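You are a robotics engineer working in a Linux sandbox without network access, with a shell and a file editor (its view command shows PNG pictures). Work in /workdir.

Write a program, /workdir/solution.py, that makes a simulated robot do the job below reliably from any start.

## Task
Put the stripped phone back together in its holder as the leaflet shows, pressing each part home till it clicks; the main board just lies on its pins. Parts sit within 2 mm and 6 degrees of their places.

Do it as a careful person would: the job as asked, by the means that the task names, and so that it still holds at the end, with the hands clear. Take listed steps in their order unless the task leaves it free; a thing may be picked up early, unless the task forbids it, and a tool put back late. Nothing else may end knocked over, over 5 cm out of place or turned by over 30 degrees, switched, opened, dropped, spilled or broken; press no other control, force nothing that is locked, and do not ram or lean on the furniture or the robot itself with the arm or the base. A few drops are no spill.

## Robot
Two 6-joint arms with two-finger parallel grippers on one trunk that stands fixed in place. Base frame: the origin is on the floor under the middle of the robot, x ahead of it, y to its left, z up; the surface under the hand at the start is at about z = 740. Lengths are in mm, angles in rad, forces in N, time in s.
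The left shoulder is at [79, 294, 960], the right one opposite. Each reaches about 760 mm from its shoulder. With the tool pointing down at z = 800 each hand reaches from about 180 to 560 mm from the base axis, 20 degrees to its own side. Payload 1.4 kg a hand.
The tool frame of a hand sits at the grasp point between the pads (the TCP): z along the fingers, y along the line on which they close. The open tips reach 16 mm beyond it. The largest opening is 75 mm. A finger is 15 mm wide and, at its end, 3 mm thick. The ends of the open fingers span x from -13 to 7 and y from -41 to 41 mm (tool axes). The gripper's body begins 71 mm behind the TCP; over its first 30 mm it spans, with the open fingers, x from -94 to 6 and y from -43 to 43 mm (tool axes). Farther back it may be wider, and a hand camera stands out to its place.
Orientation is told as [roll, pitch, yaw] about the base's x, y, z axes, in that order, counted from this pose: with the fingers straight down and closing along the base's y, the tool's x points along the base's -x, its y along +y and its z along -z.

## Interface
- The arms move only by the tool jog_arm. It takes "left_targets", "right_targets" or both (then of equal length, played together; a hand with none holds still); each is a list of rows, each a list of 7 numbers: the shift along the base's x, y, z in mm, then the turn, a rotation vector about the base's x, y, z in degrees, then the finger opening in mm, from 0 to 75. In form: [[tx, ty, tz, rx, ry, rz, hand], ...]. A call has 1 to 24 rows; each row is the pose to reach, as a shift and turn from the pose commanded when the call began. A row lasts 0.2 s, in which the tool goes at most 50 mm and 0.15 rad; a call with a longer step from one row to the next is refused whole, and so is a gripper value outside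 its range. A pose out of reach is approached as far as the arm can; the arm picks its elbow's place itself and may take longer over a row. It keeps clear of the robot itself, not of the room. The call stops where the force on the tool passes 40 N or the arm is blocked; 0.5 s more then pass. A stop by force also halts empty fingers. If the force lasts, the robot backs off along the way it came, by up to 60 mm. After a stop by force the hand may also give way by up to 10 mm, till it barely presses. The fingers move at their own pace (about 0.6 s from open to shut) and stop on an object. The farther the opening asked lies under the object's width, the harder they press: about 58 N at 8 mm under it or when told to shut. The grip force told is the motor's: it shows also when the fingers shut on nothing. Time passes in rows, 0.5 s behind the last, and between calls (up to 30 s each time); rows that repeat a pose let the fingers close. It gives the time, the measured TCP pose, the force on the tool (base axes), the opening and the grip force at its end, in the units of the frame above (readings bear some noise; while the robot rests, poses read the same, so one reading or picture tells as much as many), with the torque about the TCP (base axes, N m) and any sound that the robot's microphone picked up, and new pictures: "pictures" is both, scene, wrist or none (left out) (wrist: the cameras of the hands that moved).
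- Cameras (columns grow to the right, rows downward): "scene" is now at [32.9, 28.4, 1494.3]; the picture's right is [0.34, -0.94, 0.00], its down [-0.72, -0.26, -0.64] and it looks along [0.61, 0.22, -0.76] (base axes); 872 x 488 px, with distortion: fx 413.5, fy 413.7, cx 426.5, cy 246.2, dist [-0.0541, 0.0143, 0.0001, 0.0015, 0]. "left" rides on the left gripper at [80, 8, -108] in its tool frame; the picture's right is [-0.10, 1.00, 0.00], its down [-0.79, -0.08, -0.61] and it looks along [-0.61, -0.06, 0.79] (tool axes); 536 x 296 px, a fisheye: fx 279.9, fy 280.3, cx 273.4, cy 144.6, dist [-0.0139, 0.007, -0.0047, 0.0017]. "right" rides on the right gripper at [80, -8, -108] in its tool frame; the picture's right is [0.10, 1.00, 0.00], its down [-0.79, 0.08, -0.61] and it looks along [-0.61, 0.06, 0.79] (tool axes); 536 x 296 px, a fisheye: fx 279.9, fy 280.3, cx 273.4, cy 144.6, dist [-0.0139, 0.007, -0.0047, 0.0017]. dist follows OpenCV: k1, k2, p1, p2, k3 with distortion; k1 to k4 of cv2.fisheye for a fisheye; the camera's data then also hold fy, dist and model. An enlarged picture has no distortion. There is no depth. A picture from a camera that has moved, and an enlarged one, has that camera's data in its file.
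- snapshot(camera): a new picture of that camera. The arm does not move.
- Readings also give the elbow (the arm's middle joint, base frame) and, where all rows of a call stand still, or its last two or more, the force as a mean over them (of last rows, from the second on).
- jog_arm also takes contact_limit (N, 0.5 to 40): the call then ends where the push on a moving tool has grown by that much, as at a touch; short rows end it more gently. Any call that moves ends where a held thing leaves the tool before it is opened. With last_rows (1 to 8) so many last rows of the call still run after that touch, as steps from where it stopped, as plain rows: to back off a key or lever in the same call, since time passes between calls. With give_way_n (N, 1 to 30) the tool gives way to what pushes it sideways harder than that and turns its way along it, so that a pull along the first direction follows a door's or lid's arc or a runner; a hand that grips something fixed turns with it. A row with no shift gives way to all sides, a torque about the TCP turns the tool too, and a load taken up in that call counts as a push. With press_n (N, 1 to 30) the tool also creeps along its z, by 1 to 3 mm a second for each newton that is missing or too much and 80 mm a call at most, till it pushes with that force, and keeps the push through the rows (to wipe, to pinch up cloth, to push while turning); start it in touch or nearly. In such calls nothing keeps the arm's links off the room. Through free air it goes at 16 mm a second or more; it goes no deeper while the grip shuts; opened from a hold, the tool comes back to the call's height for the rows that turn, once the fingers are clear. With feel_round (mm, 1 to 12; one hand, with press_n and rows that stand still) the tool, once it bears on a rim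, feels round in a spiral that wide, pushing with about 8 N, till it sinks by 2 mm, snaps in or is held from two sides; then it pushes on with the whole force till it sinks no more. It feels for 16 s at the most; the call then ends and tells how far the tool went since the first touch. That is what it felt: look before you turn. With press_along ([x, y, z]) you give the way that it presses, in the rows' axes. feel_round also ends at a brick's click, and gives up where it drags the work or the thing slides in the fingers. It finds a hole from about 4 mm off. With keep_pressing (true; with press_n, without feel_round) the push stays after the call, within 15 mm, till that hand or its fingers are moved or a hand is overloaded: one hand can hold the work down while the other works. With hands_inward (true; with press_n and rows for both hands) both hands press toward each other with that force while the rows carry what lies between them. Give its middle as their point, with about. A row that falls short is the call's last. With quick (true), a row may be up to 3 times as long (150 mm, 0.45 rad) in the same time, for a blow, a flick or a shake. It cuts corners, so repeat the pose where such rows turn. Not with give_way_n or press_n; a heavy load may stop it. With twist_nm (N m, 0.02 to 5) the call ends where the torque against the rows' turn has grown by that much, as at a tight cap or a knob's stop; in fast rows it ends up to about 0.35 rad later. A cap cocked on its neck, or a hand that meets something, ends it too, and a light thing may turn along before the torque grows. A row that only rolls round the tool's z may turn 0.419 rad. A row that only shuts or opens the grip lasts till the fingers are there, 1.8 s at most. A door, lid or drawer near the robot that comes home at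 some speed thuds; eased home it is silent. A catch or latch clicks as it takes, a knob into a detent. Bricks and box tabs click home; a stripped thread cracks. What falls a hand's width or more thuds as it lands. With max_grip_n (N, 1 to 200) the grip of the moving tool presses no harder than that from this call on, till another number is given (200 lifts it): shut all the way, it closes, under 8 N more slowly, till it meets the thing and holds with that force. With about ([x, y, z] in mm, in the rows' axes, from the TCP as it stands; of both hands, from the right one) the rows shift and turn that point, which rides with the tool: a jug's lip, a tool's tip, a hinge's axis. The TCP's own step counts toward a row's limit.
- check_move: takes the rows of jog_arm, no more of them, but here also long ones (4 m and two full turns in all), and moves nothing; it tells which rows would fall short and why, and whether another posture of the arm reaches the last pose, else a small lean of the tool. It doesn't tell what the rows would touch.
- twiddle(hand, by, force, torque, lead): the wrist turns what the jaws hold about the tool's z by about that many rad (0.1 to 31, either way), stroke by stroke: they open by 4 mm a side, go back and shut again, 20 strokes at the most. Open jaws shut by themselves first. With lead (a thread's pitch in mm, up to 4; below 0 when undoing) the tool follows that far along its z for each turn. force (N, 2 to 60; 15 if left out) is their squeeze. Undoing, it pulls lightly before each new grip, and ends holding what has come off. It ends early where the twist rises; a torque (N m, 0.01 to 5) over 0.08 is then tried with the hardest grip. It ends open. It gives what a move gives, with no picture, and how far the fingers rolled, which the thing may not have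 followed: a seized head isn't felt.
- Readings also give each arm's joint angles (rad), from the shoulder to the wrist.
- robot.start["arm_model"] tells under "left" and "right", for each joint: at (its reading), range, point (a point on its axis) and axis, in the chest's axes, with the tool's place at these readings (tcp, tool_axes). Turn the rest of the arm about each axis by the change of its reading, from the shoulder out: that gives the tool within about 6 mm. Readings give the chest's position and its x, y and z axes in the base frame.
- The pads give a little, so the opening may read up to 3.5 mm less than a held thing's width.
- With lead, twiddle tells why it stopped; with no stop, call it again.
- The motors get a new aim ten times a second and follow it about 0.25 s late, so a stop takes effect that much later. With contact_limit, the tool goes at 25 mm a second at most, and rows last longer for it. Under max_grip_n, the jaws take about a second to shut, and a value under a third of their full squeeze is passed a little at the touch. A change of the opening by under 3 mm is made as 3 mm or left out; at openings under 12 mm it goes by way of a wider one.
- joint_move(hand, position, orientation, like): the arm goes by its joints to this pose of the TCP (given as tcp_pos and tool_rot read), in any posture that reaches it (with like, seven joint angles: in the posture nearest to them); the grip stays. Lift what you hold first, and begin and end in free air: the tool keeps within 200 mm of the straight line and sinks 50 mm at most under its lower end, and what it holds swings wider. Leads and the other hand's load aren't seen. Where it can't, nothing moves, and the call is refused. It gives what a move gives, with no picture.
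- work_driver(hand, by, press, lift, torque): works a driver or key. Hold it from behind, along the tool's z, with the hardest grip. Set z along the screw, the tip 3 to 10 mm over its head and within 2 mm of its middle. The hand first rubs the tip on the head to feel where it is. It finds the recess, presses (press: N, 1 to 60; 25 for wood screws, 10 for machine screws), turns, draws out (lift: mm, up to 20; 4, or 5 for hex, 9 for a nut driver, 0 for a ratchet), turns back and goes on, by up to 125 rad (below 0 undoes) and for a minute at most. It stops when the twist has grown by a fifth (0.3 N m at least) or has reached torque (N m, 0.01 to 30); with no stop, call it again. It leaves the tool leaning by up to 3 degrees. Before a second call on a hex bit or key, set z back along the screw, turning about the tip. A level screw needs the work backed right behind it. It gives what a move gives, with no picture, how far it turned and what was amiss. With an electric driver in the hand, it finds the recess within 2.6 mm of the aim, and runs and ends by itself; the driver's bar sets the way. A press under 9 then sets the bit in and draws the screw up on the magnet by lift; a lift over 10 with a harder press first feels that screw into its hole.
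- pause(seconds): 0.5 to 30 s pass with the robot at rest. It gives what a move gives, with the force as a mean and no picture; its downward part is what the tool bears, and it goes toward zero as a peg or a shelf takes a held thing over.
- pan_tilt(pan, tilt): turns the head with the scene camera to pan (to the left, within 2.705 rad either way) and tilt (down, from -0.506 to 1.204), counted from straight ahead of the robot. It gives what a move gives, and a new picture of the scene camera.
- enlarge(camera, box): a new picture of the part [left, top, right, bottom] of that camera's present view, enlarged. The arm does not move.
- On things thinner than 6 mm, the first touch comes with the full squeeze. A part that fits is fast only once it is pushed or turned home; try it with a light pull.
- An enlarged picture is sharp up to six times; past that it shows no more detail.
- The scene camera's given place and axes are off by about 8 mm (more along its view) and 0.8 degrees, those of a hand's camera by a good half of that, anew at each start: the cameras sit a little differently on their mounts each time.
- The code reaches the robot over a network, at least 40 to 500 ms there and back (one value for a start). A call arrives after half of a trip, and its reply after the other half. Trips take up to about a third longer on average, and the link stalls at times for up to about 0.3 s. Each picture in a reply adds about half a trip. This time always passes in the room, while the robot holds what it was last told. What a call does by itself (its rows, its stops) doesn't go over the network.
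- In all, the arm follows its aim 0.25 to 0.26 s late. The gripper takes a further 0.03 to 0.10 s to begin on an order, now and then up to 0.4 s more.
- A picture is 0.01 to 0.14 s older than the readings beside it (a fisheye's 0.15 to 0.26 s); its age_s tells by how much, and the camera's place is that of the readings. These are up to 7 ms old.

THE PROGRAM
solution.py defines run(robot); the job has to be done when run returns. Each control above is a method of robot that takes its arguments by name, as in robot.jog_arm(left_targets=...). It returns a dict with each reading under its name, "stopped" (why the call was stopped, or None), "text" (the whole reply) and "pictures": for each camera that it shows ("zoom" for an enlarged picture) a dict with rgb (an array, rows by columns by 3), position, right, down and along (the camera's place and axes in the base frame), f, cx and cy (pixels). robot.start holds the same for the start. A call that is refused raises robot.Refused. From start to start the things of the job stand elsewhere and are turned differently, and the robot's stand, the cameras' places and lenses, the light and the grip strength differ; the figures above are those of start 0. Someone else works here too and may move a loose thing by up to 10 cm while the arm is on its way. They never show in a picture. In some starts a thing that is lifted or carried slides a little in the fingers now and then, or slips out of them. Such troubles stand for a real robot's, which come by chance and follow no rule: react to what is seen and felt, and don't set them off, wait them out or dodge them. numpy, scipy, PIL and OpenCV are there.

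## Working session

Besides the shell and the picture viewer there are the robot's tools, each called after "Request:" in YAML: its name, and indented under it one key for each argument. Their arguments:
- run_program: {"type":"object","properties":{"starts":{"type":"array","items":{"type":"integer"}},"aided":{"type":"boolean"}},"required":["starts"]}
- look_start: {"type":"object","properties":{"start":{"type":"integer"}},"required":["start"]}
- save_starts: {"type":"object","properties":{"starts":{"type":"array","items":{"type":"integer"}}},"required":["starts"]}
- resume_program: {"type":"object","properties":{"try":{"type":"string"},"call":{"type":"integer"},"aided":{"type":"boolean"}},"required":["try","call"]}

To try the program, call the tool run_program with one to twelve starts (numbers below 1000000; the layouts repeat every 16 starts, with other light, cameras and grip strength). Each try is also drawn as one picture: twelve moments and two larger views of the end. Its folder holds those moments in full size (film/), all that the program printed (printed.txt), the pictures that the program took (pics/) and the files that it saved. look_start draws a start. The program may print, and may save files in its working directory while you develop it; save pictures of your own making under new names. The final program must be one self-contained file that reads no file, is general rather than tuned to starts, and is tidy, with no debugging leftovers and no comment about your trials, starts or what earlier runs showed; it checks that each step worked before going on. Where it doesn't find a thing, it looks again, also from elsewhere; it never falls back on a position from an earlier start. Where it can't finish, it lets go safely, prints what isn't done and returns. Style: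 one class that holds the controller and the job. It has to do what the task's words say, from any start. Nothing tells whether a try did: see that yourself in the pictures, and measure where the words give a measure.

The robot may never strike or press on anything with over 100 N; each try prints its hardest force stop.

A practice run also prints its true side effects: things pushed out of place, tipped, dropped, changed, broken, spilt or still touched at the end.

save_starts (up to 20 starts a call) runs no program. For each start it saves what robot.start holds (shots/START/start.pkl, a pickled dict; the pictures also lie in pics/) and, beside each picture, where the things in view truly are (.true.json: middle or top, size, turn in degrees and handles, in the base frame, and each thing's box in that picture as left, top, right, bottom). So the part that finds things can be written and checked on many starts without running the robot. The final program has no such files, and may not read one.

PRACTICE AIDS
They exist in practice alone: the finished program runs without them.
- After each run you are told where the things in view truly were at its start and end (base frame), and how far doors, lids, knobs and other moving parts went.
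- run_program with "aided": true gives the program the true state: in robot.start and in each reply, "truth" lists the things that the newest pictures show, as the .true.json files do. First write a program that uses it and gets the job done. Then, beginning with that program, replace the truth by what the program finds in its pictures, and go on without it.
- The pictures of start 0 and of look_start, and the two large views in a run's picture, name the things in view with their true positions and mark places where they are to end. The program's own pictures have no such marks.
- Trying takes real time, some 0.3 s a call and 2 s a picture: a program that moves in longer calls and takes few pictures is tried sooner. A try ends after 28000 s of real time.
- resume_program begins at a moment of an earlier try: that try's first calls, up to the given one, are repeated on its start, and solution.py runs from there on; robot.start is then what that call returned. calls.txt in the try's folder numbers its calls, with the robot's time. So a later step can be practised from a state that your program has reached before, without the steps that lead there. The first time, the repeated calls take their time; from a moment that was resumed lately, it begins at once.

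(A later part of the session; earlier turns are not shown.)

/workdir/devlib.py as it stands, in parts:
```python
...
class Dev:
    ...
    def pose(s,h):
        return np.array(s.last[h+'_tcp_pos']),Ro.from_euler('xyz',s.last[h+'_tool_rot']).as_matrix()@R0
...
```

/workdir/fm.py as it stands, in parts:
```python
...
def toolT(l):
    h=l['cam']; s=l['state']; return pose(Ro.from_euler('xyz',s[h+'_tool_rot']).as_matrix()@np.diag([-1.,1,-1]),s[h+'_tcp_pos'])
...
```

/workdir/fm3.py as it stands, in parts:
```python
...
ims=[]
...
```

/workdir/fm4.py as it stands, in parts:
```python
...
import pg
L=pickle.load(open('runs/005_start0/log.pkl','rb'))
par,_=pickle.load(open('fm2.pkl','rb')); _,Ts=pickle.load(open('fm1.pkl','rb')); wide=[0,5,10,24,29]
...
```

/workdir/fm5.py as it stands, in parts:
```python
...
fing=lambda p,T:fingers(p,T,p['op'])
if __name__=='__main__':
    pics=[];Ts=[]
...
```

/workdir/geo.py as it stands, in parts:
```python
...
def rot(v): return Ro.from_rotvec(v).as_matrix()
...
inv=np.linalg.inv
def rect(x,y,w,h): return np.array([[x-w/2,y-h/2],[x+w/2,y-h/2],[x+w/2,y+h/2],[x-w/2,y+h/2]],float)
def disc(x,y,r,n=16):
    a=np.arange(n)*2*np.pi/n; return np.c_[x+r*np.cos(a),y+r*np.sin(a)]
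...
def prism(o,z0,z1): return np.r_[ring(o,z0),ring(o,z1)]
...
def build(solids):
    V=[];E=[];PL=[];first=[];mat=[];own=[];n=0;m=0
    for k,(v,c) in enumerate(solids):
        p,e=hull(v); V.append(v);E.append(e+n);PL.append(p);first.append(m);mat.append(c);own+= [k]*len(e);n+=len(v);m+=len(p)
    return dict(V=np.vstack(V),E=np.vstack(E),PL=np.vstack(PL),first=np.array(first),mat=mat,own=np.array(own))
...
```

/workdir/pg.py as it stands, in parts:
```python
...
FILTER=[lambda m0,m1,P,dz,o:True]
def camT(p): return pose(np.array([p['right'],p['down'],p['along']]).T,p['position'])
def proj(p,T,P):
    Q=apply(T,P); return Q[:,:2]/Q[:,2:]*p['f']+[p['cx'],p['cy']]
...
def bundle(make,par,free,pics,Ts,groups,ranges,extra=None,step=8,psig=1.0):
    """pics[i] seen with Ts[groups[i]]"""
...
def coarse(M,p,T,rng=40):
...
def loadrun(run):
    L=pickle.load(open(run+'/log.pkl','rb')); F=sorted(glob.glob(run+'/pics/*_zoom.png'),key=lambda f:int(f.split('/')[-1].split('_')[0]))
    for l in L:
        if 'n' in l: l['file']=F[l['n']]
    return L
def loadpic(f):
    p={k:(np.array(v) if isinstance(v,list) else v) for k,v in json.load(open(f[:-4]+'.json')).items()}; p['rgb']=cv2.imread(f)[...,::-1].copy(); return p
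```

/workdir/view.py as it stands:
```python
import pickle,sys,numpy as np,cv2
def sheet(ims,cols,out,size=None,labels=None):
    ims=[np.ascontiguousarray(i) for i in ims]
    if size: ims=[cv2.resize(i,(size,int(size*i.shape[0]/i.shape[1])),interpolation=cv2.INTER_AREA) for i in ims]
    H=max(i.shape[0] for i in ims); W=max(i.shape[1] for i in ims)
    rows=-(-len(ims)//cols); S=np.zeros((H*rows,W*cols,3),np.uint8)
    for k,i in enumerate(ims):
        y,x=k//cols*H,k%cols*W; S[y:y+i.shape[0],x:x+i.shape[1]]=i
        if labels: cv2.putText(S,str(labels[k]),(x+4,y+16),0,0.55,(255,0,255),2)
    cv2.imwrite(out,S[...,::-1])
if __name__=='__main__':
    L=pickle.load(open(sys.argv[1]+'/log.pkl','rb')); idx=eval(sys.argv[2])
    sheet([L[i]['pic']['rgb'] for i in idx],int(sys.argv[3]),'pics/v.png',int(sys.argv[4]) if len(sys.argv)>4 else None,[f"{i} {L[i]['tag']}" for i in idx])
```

View /workdir/pics/v.png

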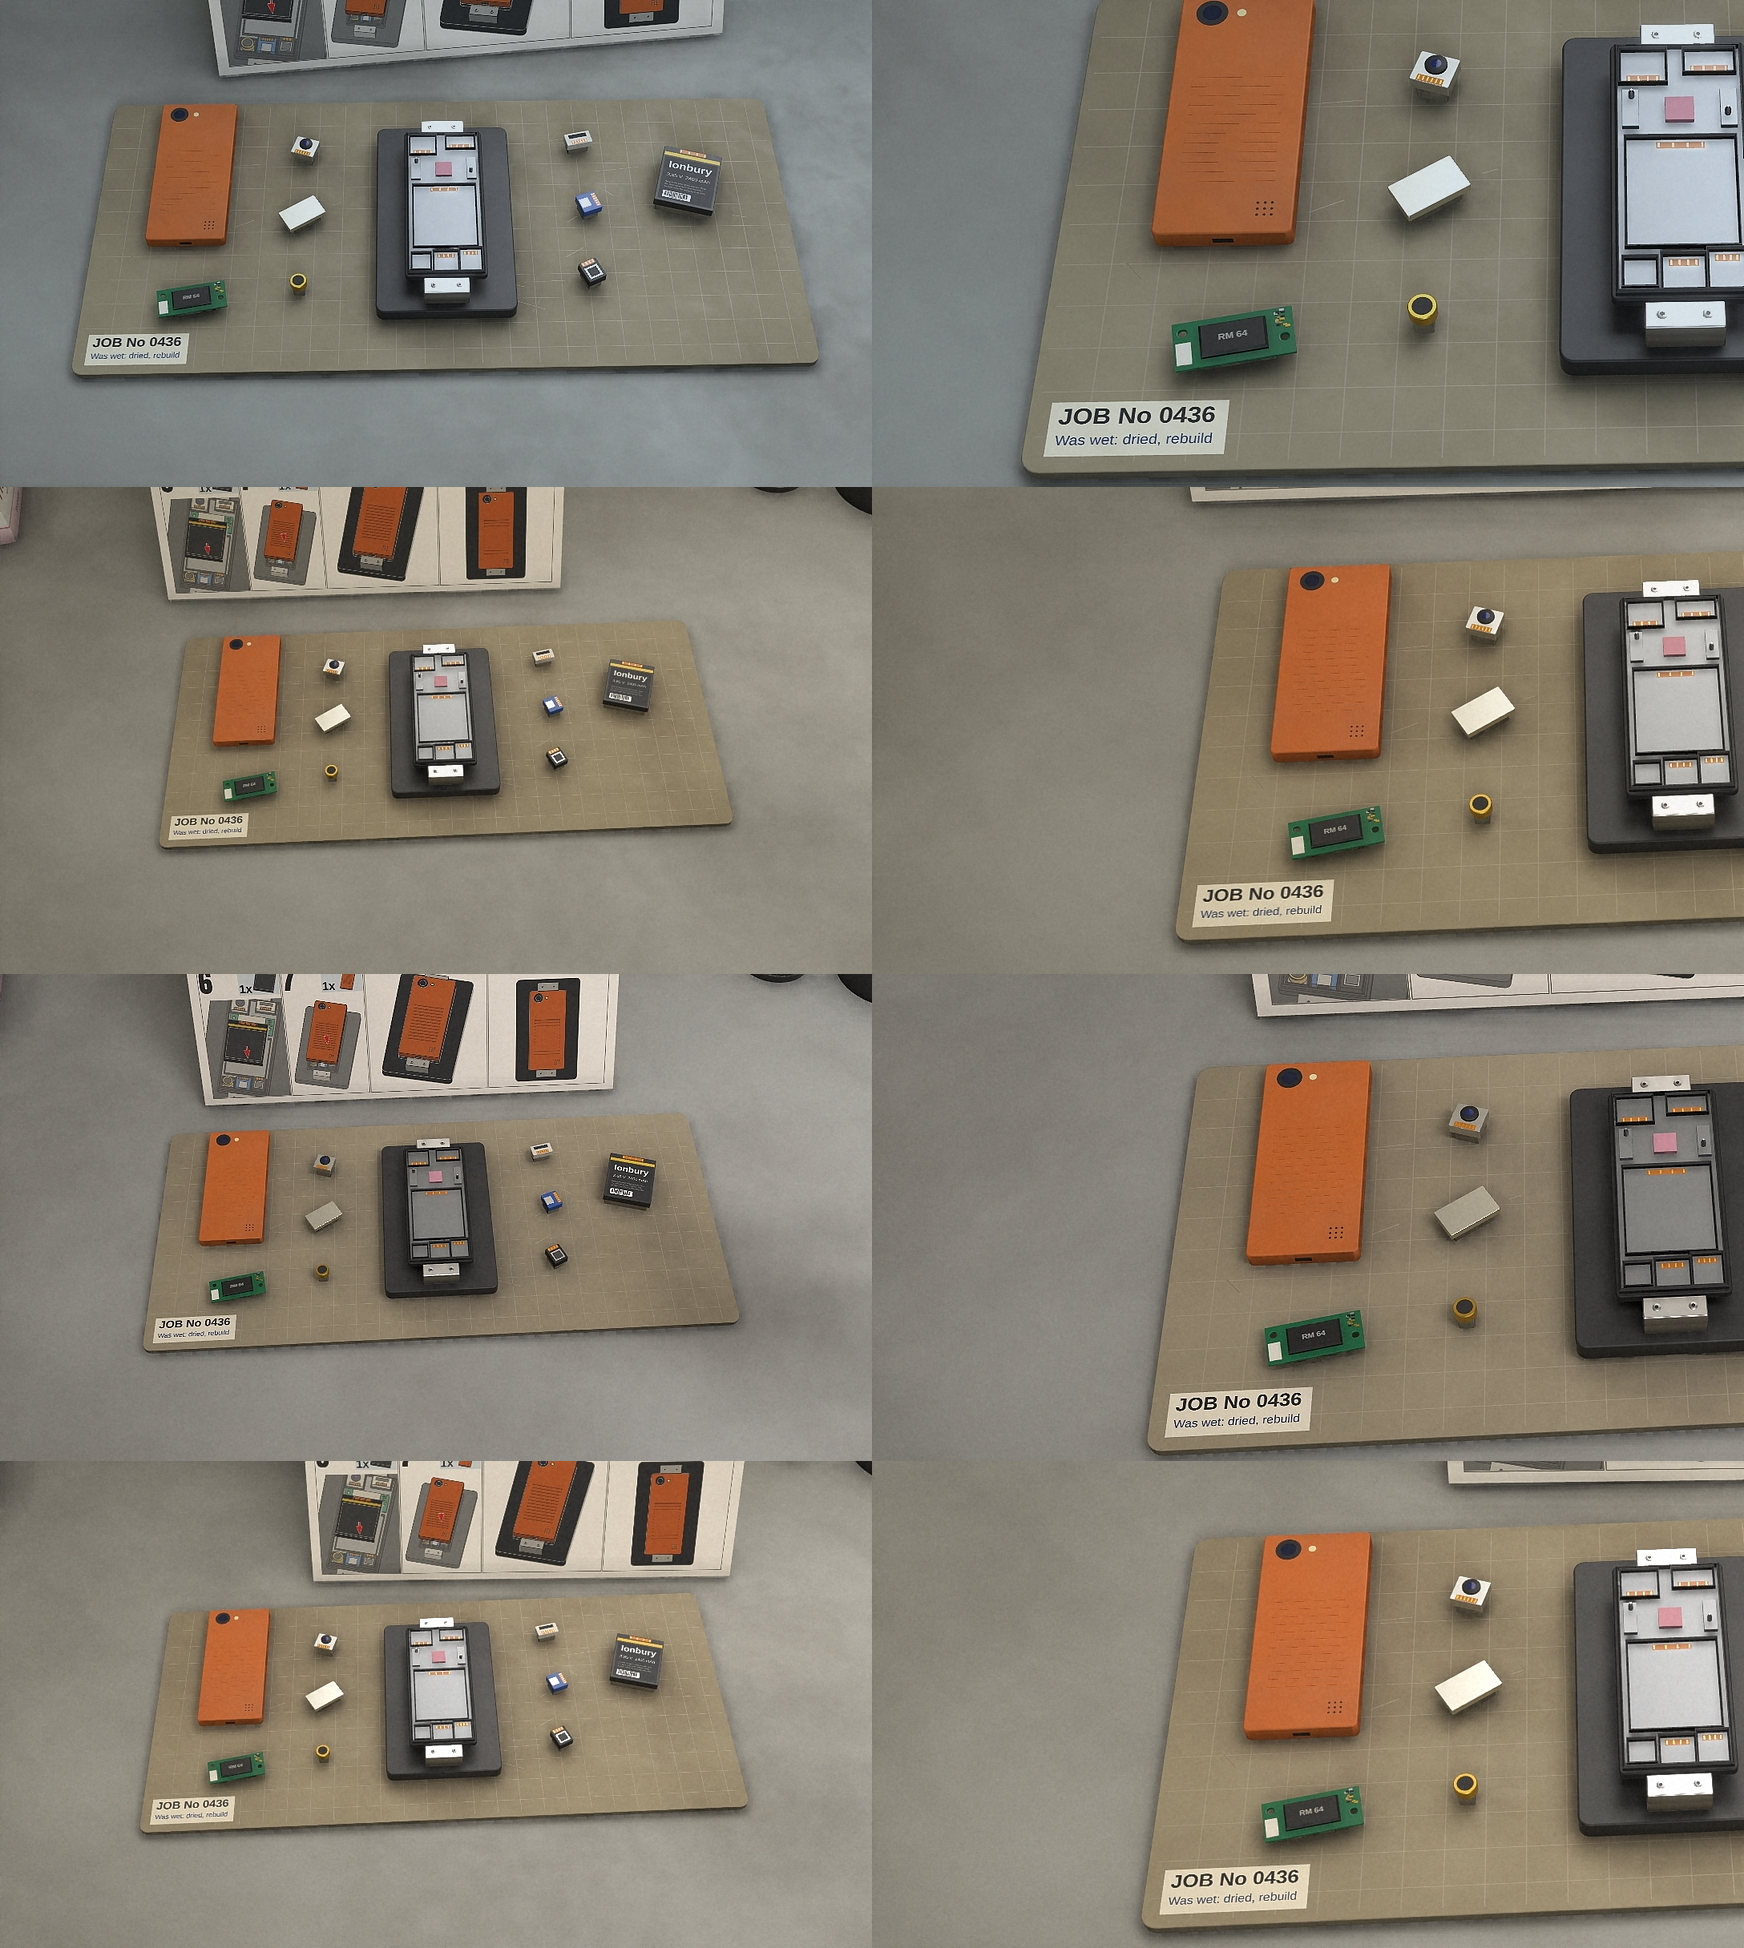

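View /workdir/pics/v2.png

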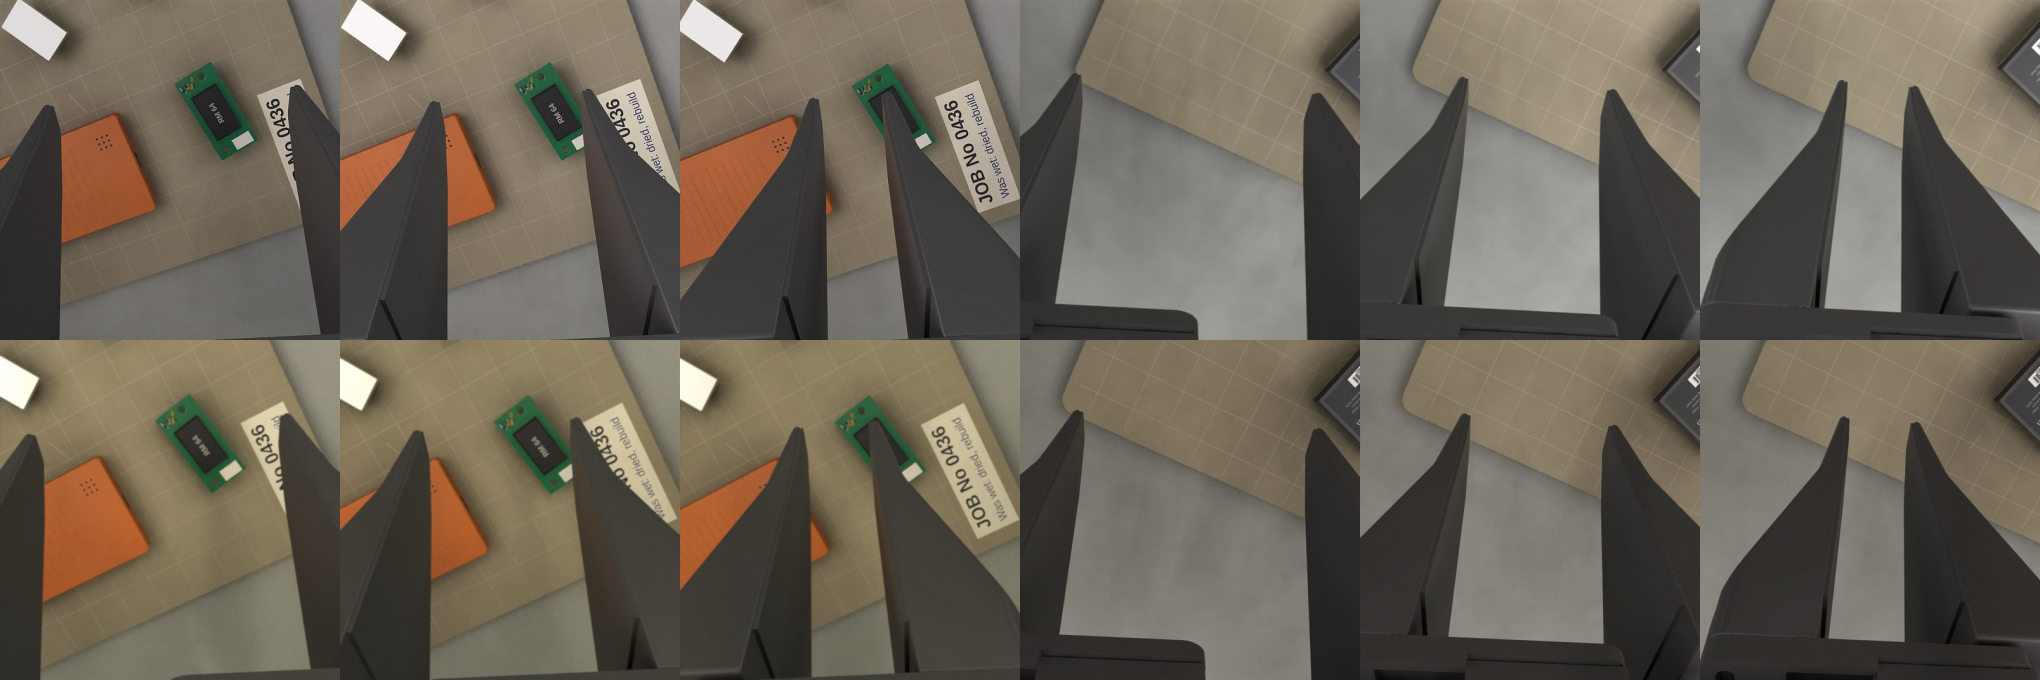

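View /workdir/pics/v3.png

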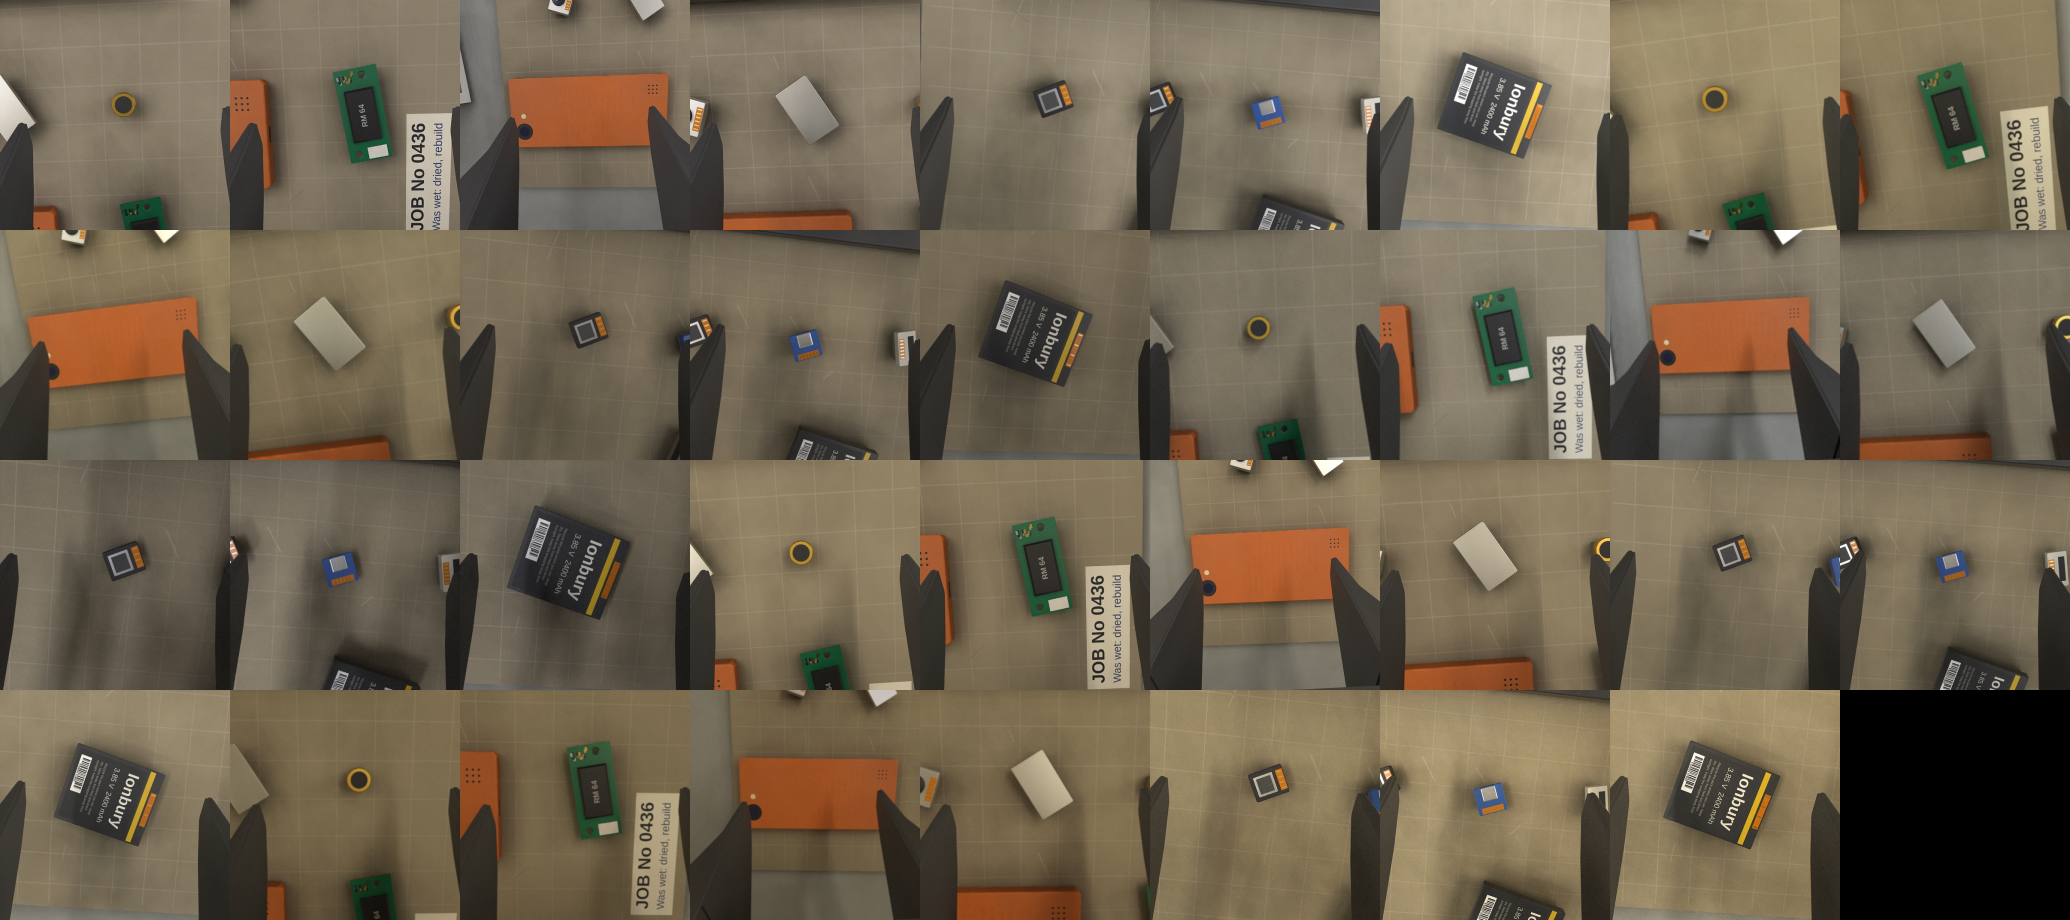

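```bash
cd /workdir && cat > pm0.py <<'EOF'
from fm5 import *
import pg,io,contextlib
pg.FILTER[0]=lambda *a:True
TR=dict(board=(464,155,-80,754),shield=(535,80,-58,754),camera=(595,80,-108,754),ear=(600,-130,-78,754),port=(540,-133,-160,754),spk=(480,-130,-65,754),motor=(475,80,-90,754),bat=(560,-210,-106,754),cover=(578,165,-90,746))
SZ=dict(board=(48,22,1.5,'green'),shield=(30,18,4,'steel'),camera=(18,16,6,'steel'),ear=(20,11,6,'white'),port=(16,15,6,'blue'),spk=(14,17,6,'dark'),motor=(12,12,6,'gold'),bat=(44,52,7,'dark'),cover=(58,128,10,'cover'))
def TP(n): x,y,a,z=TR[n]; return pose(rot([0,0,np.radians(a)]),[x,y,z])
if __name__=='__main__':
    L=pickle.load(open('runs/005_start0/log.pkl','rb')); L9=loadrun('runs/009_start0'); ims=[]
    for n,p in [('spk',L[16]['pic']),('port',L[18]['pic']),('ear',L[20]['pic']),('motor',L[46]['pic']),('camera',L[50]['pic']),('bat',loadpic(L9[20]['file'])),('board',loadpic(L9[7]['file'])),('cover',loadpic(L9[8]['file']))]:
        w,l,h,c=SZ[n]; mk=lambda q:[(prism(disc(0,0,6,24) if n=='motor' else rect(0,0,w,l),0,h),c)]
        T=coarse(build(mk(0)),p,inv(camT(p))@TP(n),130 if p['f']>1200 else 60)
        with contextlib.redirect_stdout(io.StringIO()): _,(T,)=bundle(mk,{},[],[p],[T],[0],[12,8,5,3])
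        s=max(w,l)*.58; g=np.linspace(-s,s,600); X,Y=np.meshgrid(g,-g)
        u=proj(p,T,np.c_[X.ravel(),Y.ravel(),np.full(X.size,h)]).reshape(600,600,2).astype(np.float32)
        im=cv2.remap(p['rgb'],u[...,0],u[...,1],cv2.INTER_CUBIC); im=(255*(im/255.)**.75).astype(np.uint8); st=2 if s<15 else 5 if s<40 else 10
        for v in np.arange(-(s//st)*st,s,st):
            k=int((v+s)/2/s*599); cv2.putText(im,f'{v:.0f}',(k-6,12),0,.4,(0,0,0)); cv2.putText(im,f'{-v:.0f}',(0,k+4),0,.4,(0,0,0))
            for v2 in np.arange(-(s//st)*st,s,st): cv2.circle(im,(k,int((v2+s)/2/s*599)),1,(255,0,255),-1)
        ims.append(im)
    sheet(ims,3,'pics/v.png')
EOF
python3 pm0.py; python3 -c "
from pg import *
L=loadrun('runs/009_start0')
L5=pickle.load(open('runs/005_start0/log.pkl','rb'))
def c(i,b): return cv2.resize(loadpic(L[i]['file'])['rgb'][b[1]:b[1]+b[2],b[0]:b[0]+b[2]],(536,536),interpolation=cv2.INTER_CUBIC)
sheet([loadpic(L[i]['file'])['rgb'] for i in (11,12,23,25)]+[L5[60]['pic']['rgb'],L5[56]['pic']['rgb']],3,'pics/v2.png')"
```

```text
(no output)
```

View /workdir/pics/v.png

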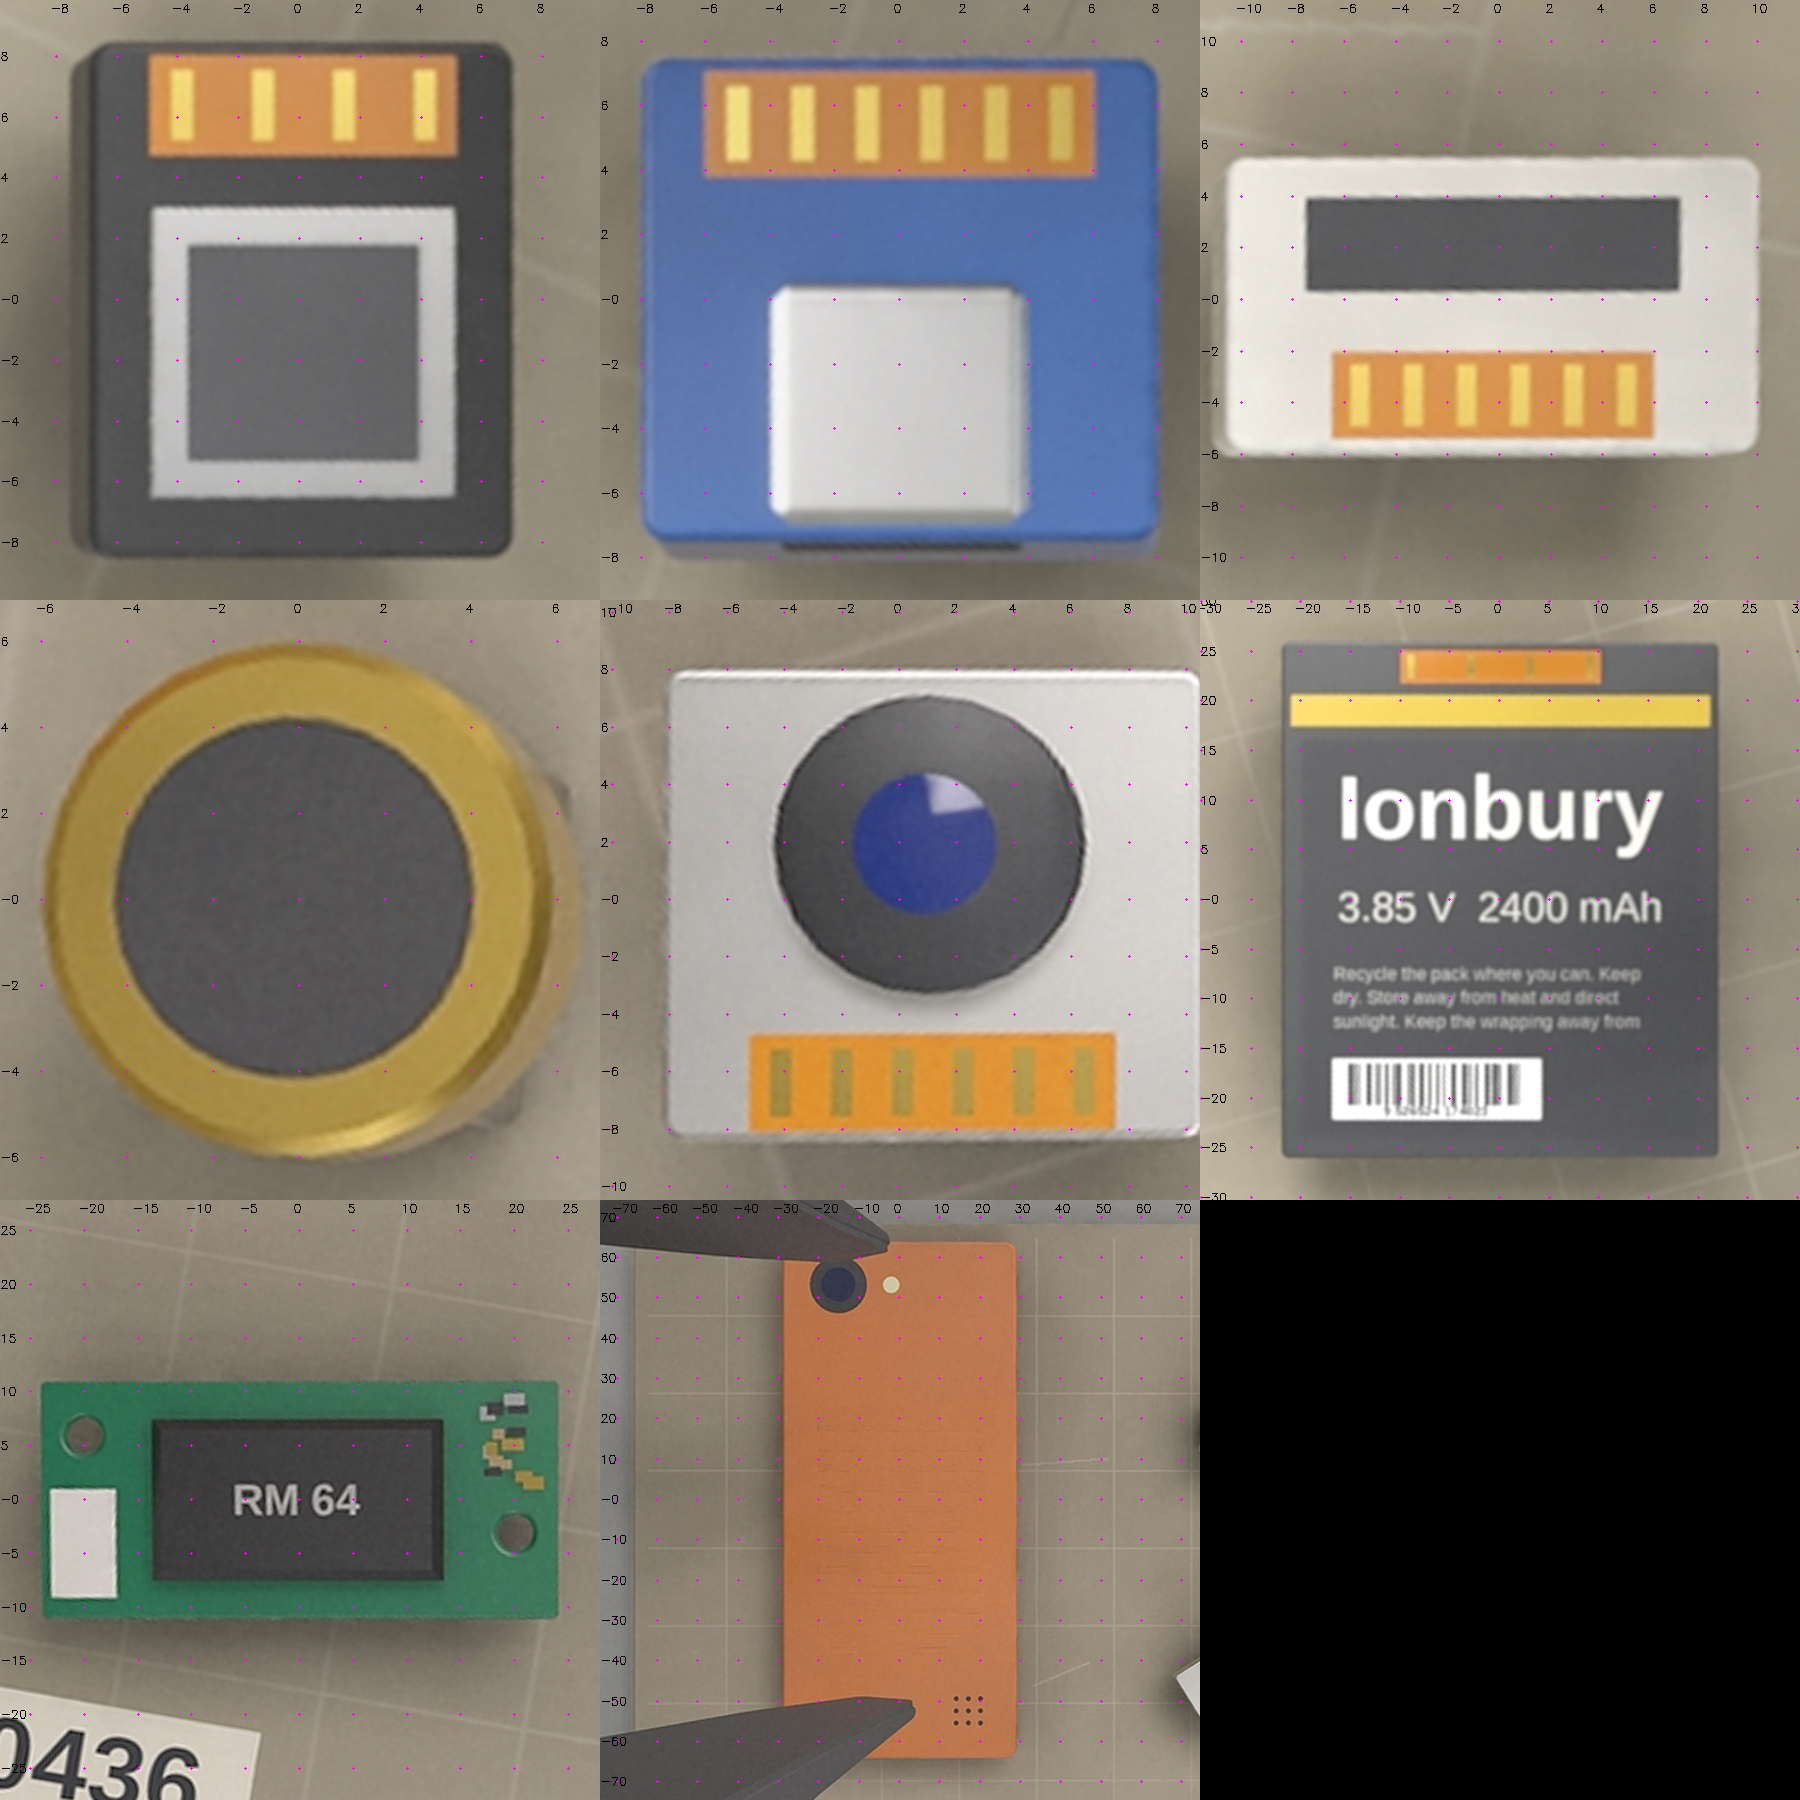

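View /workdir/pics/v2.png

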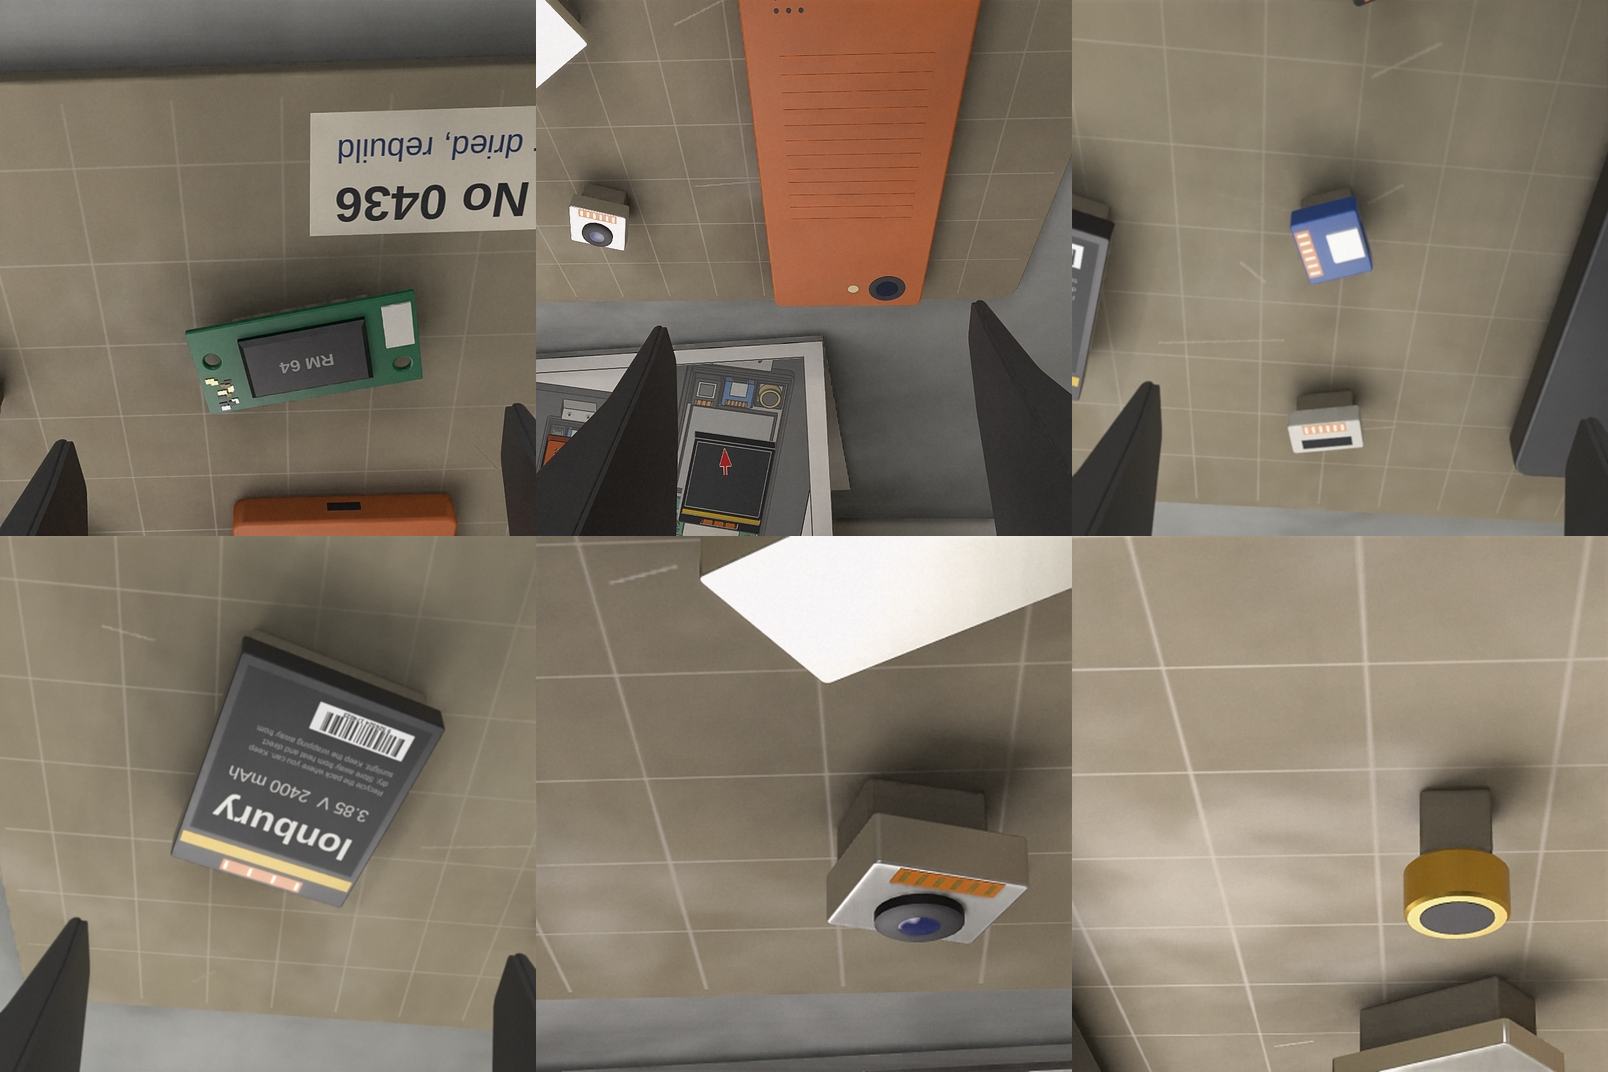

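```bash
cd /workdir && python3 -c "
from fm5 import *
ims=[]
for s,i in [(0,15),(0,16),(0,17),(3,3),(3,4),(3,5)]:
    L=loadrun(f'runs/009_start{s}'); l=L[i]; p=loadpic(l['file']); T=inv(camT(p))@toolT(l); op=l['state'][l['cam']+'_opening']; print(op)
    for sg in(-1,1):
        u=proj(p,T,np.array([[0,sg*op/2,10.]]))[0].astype(int); b=np.clip(u-[50,50],0,436)
        im=cv2.resize(p['rgb'][b[1]:b[1]+100,b[0]:b[0]+100],(500,500),interpolation=cv2.INTER_CUBIC); im=(255*(im/255.)**.55).astype(np.uint8)
        for P in [[7,sg*op/2,16],[-1,sg*op/2,16],[7,sg*(op/2+3),16],[-13,sg*op/2,4.8]]:
            v=(proj(p,T,np.array([P]))[0]-b+.5)*5; cv2.circle(im,tuple(v.astype(int)),3,(255,0,0),-1)
        ims.append(im)
sheet(ims,4,'pics/v.png')"
```

```text
75.0
44.9
19.9
75.0
45.0
20.1
```

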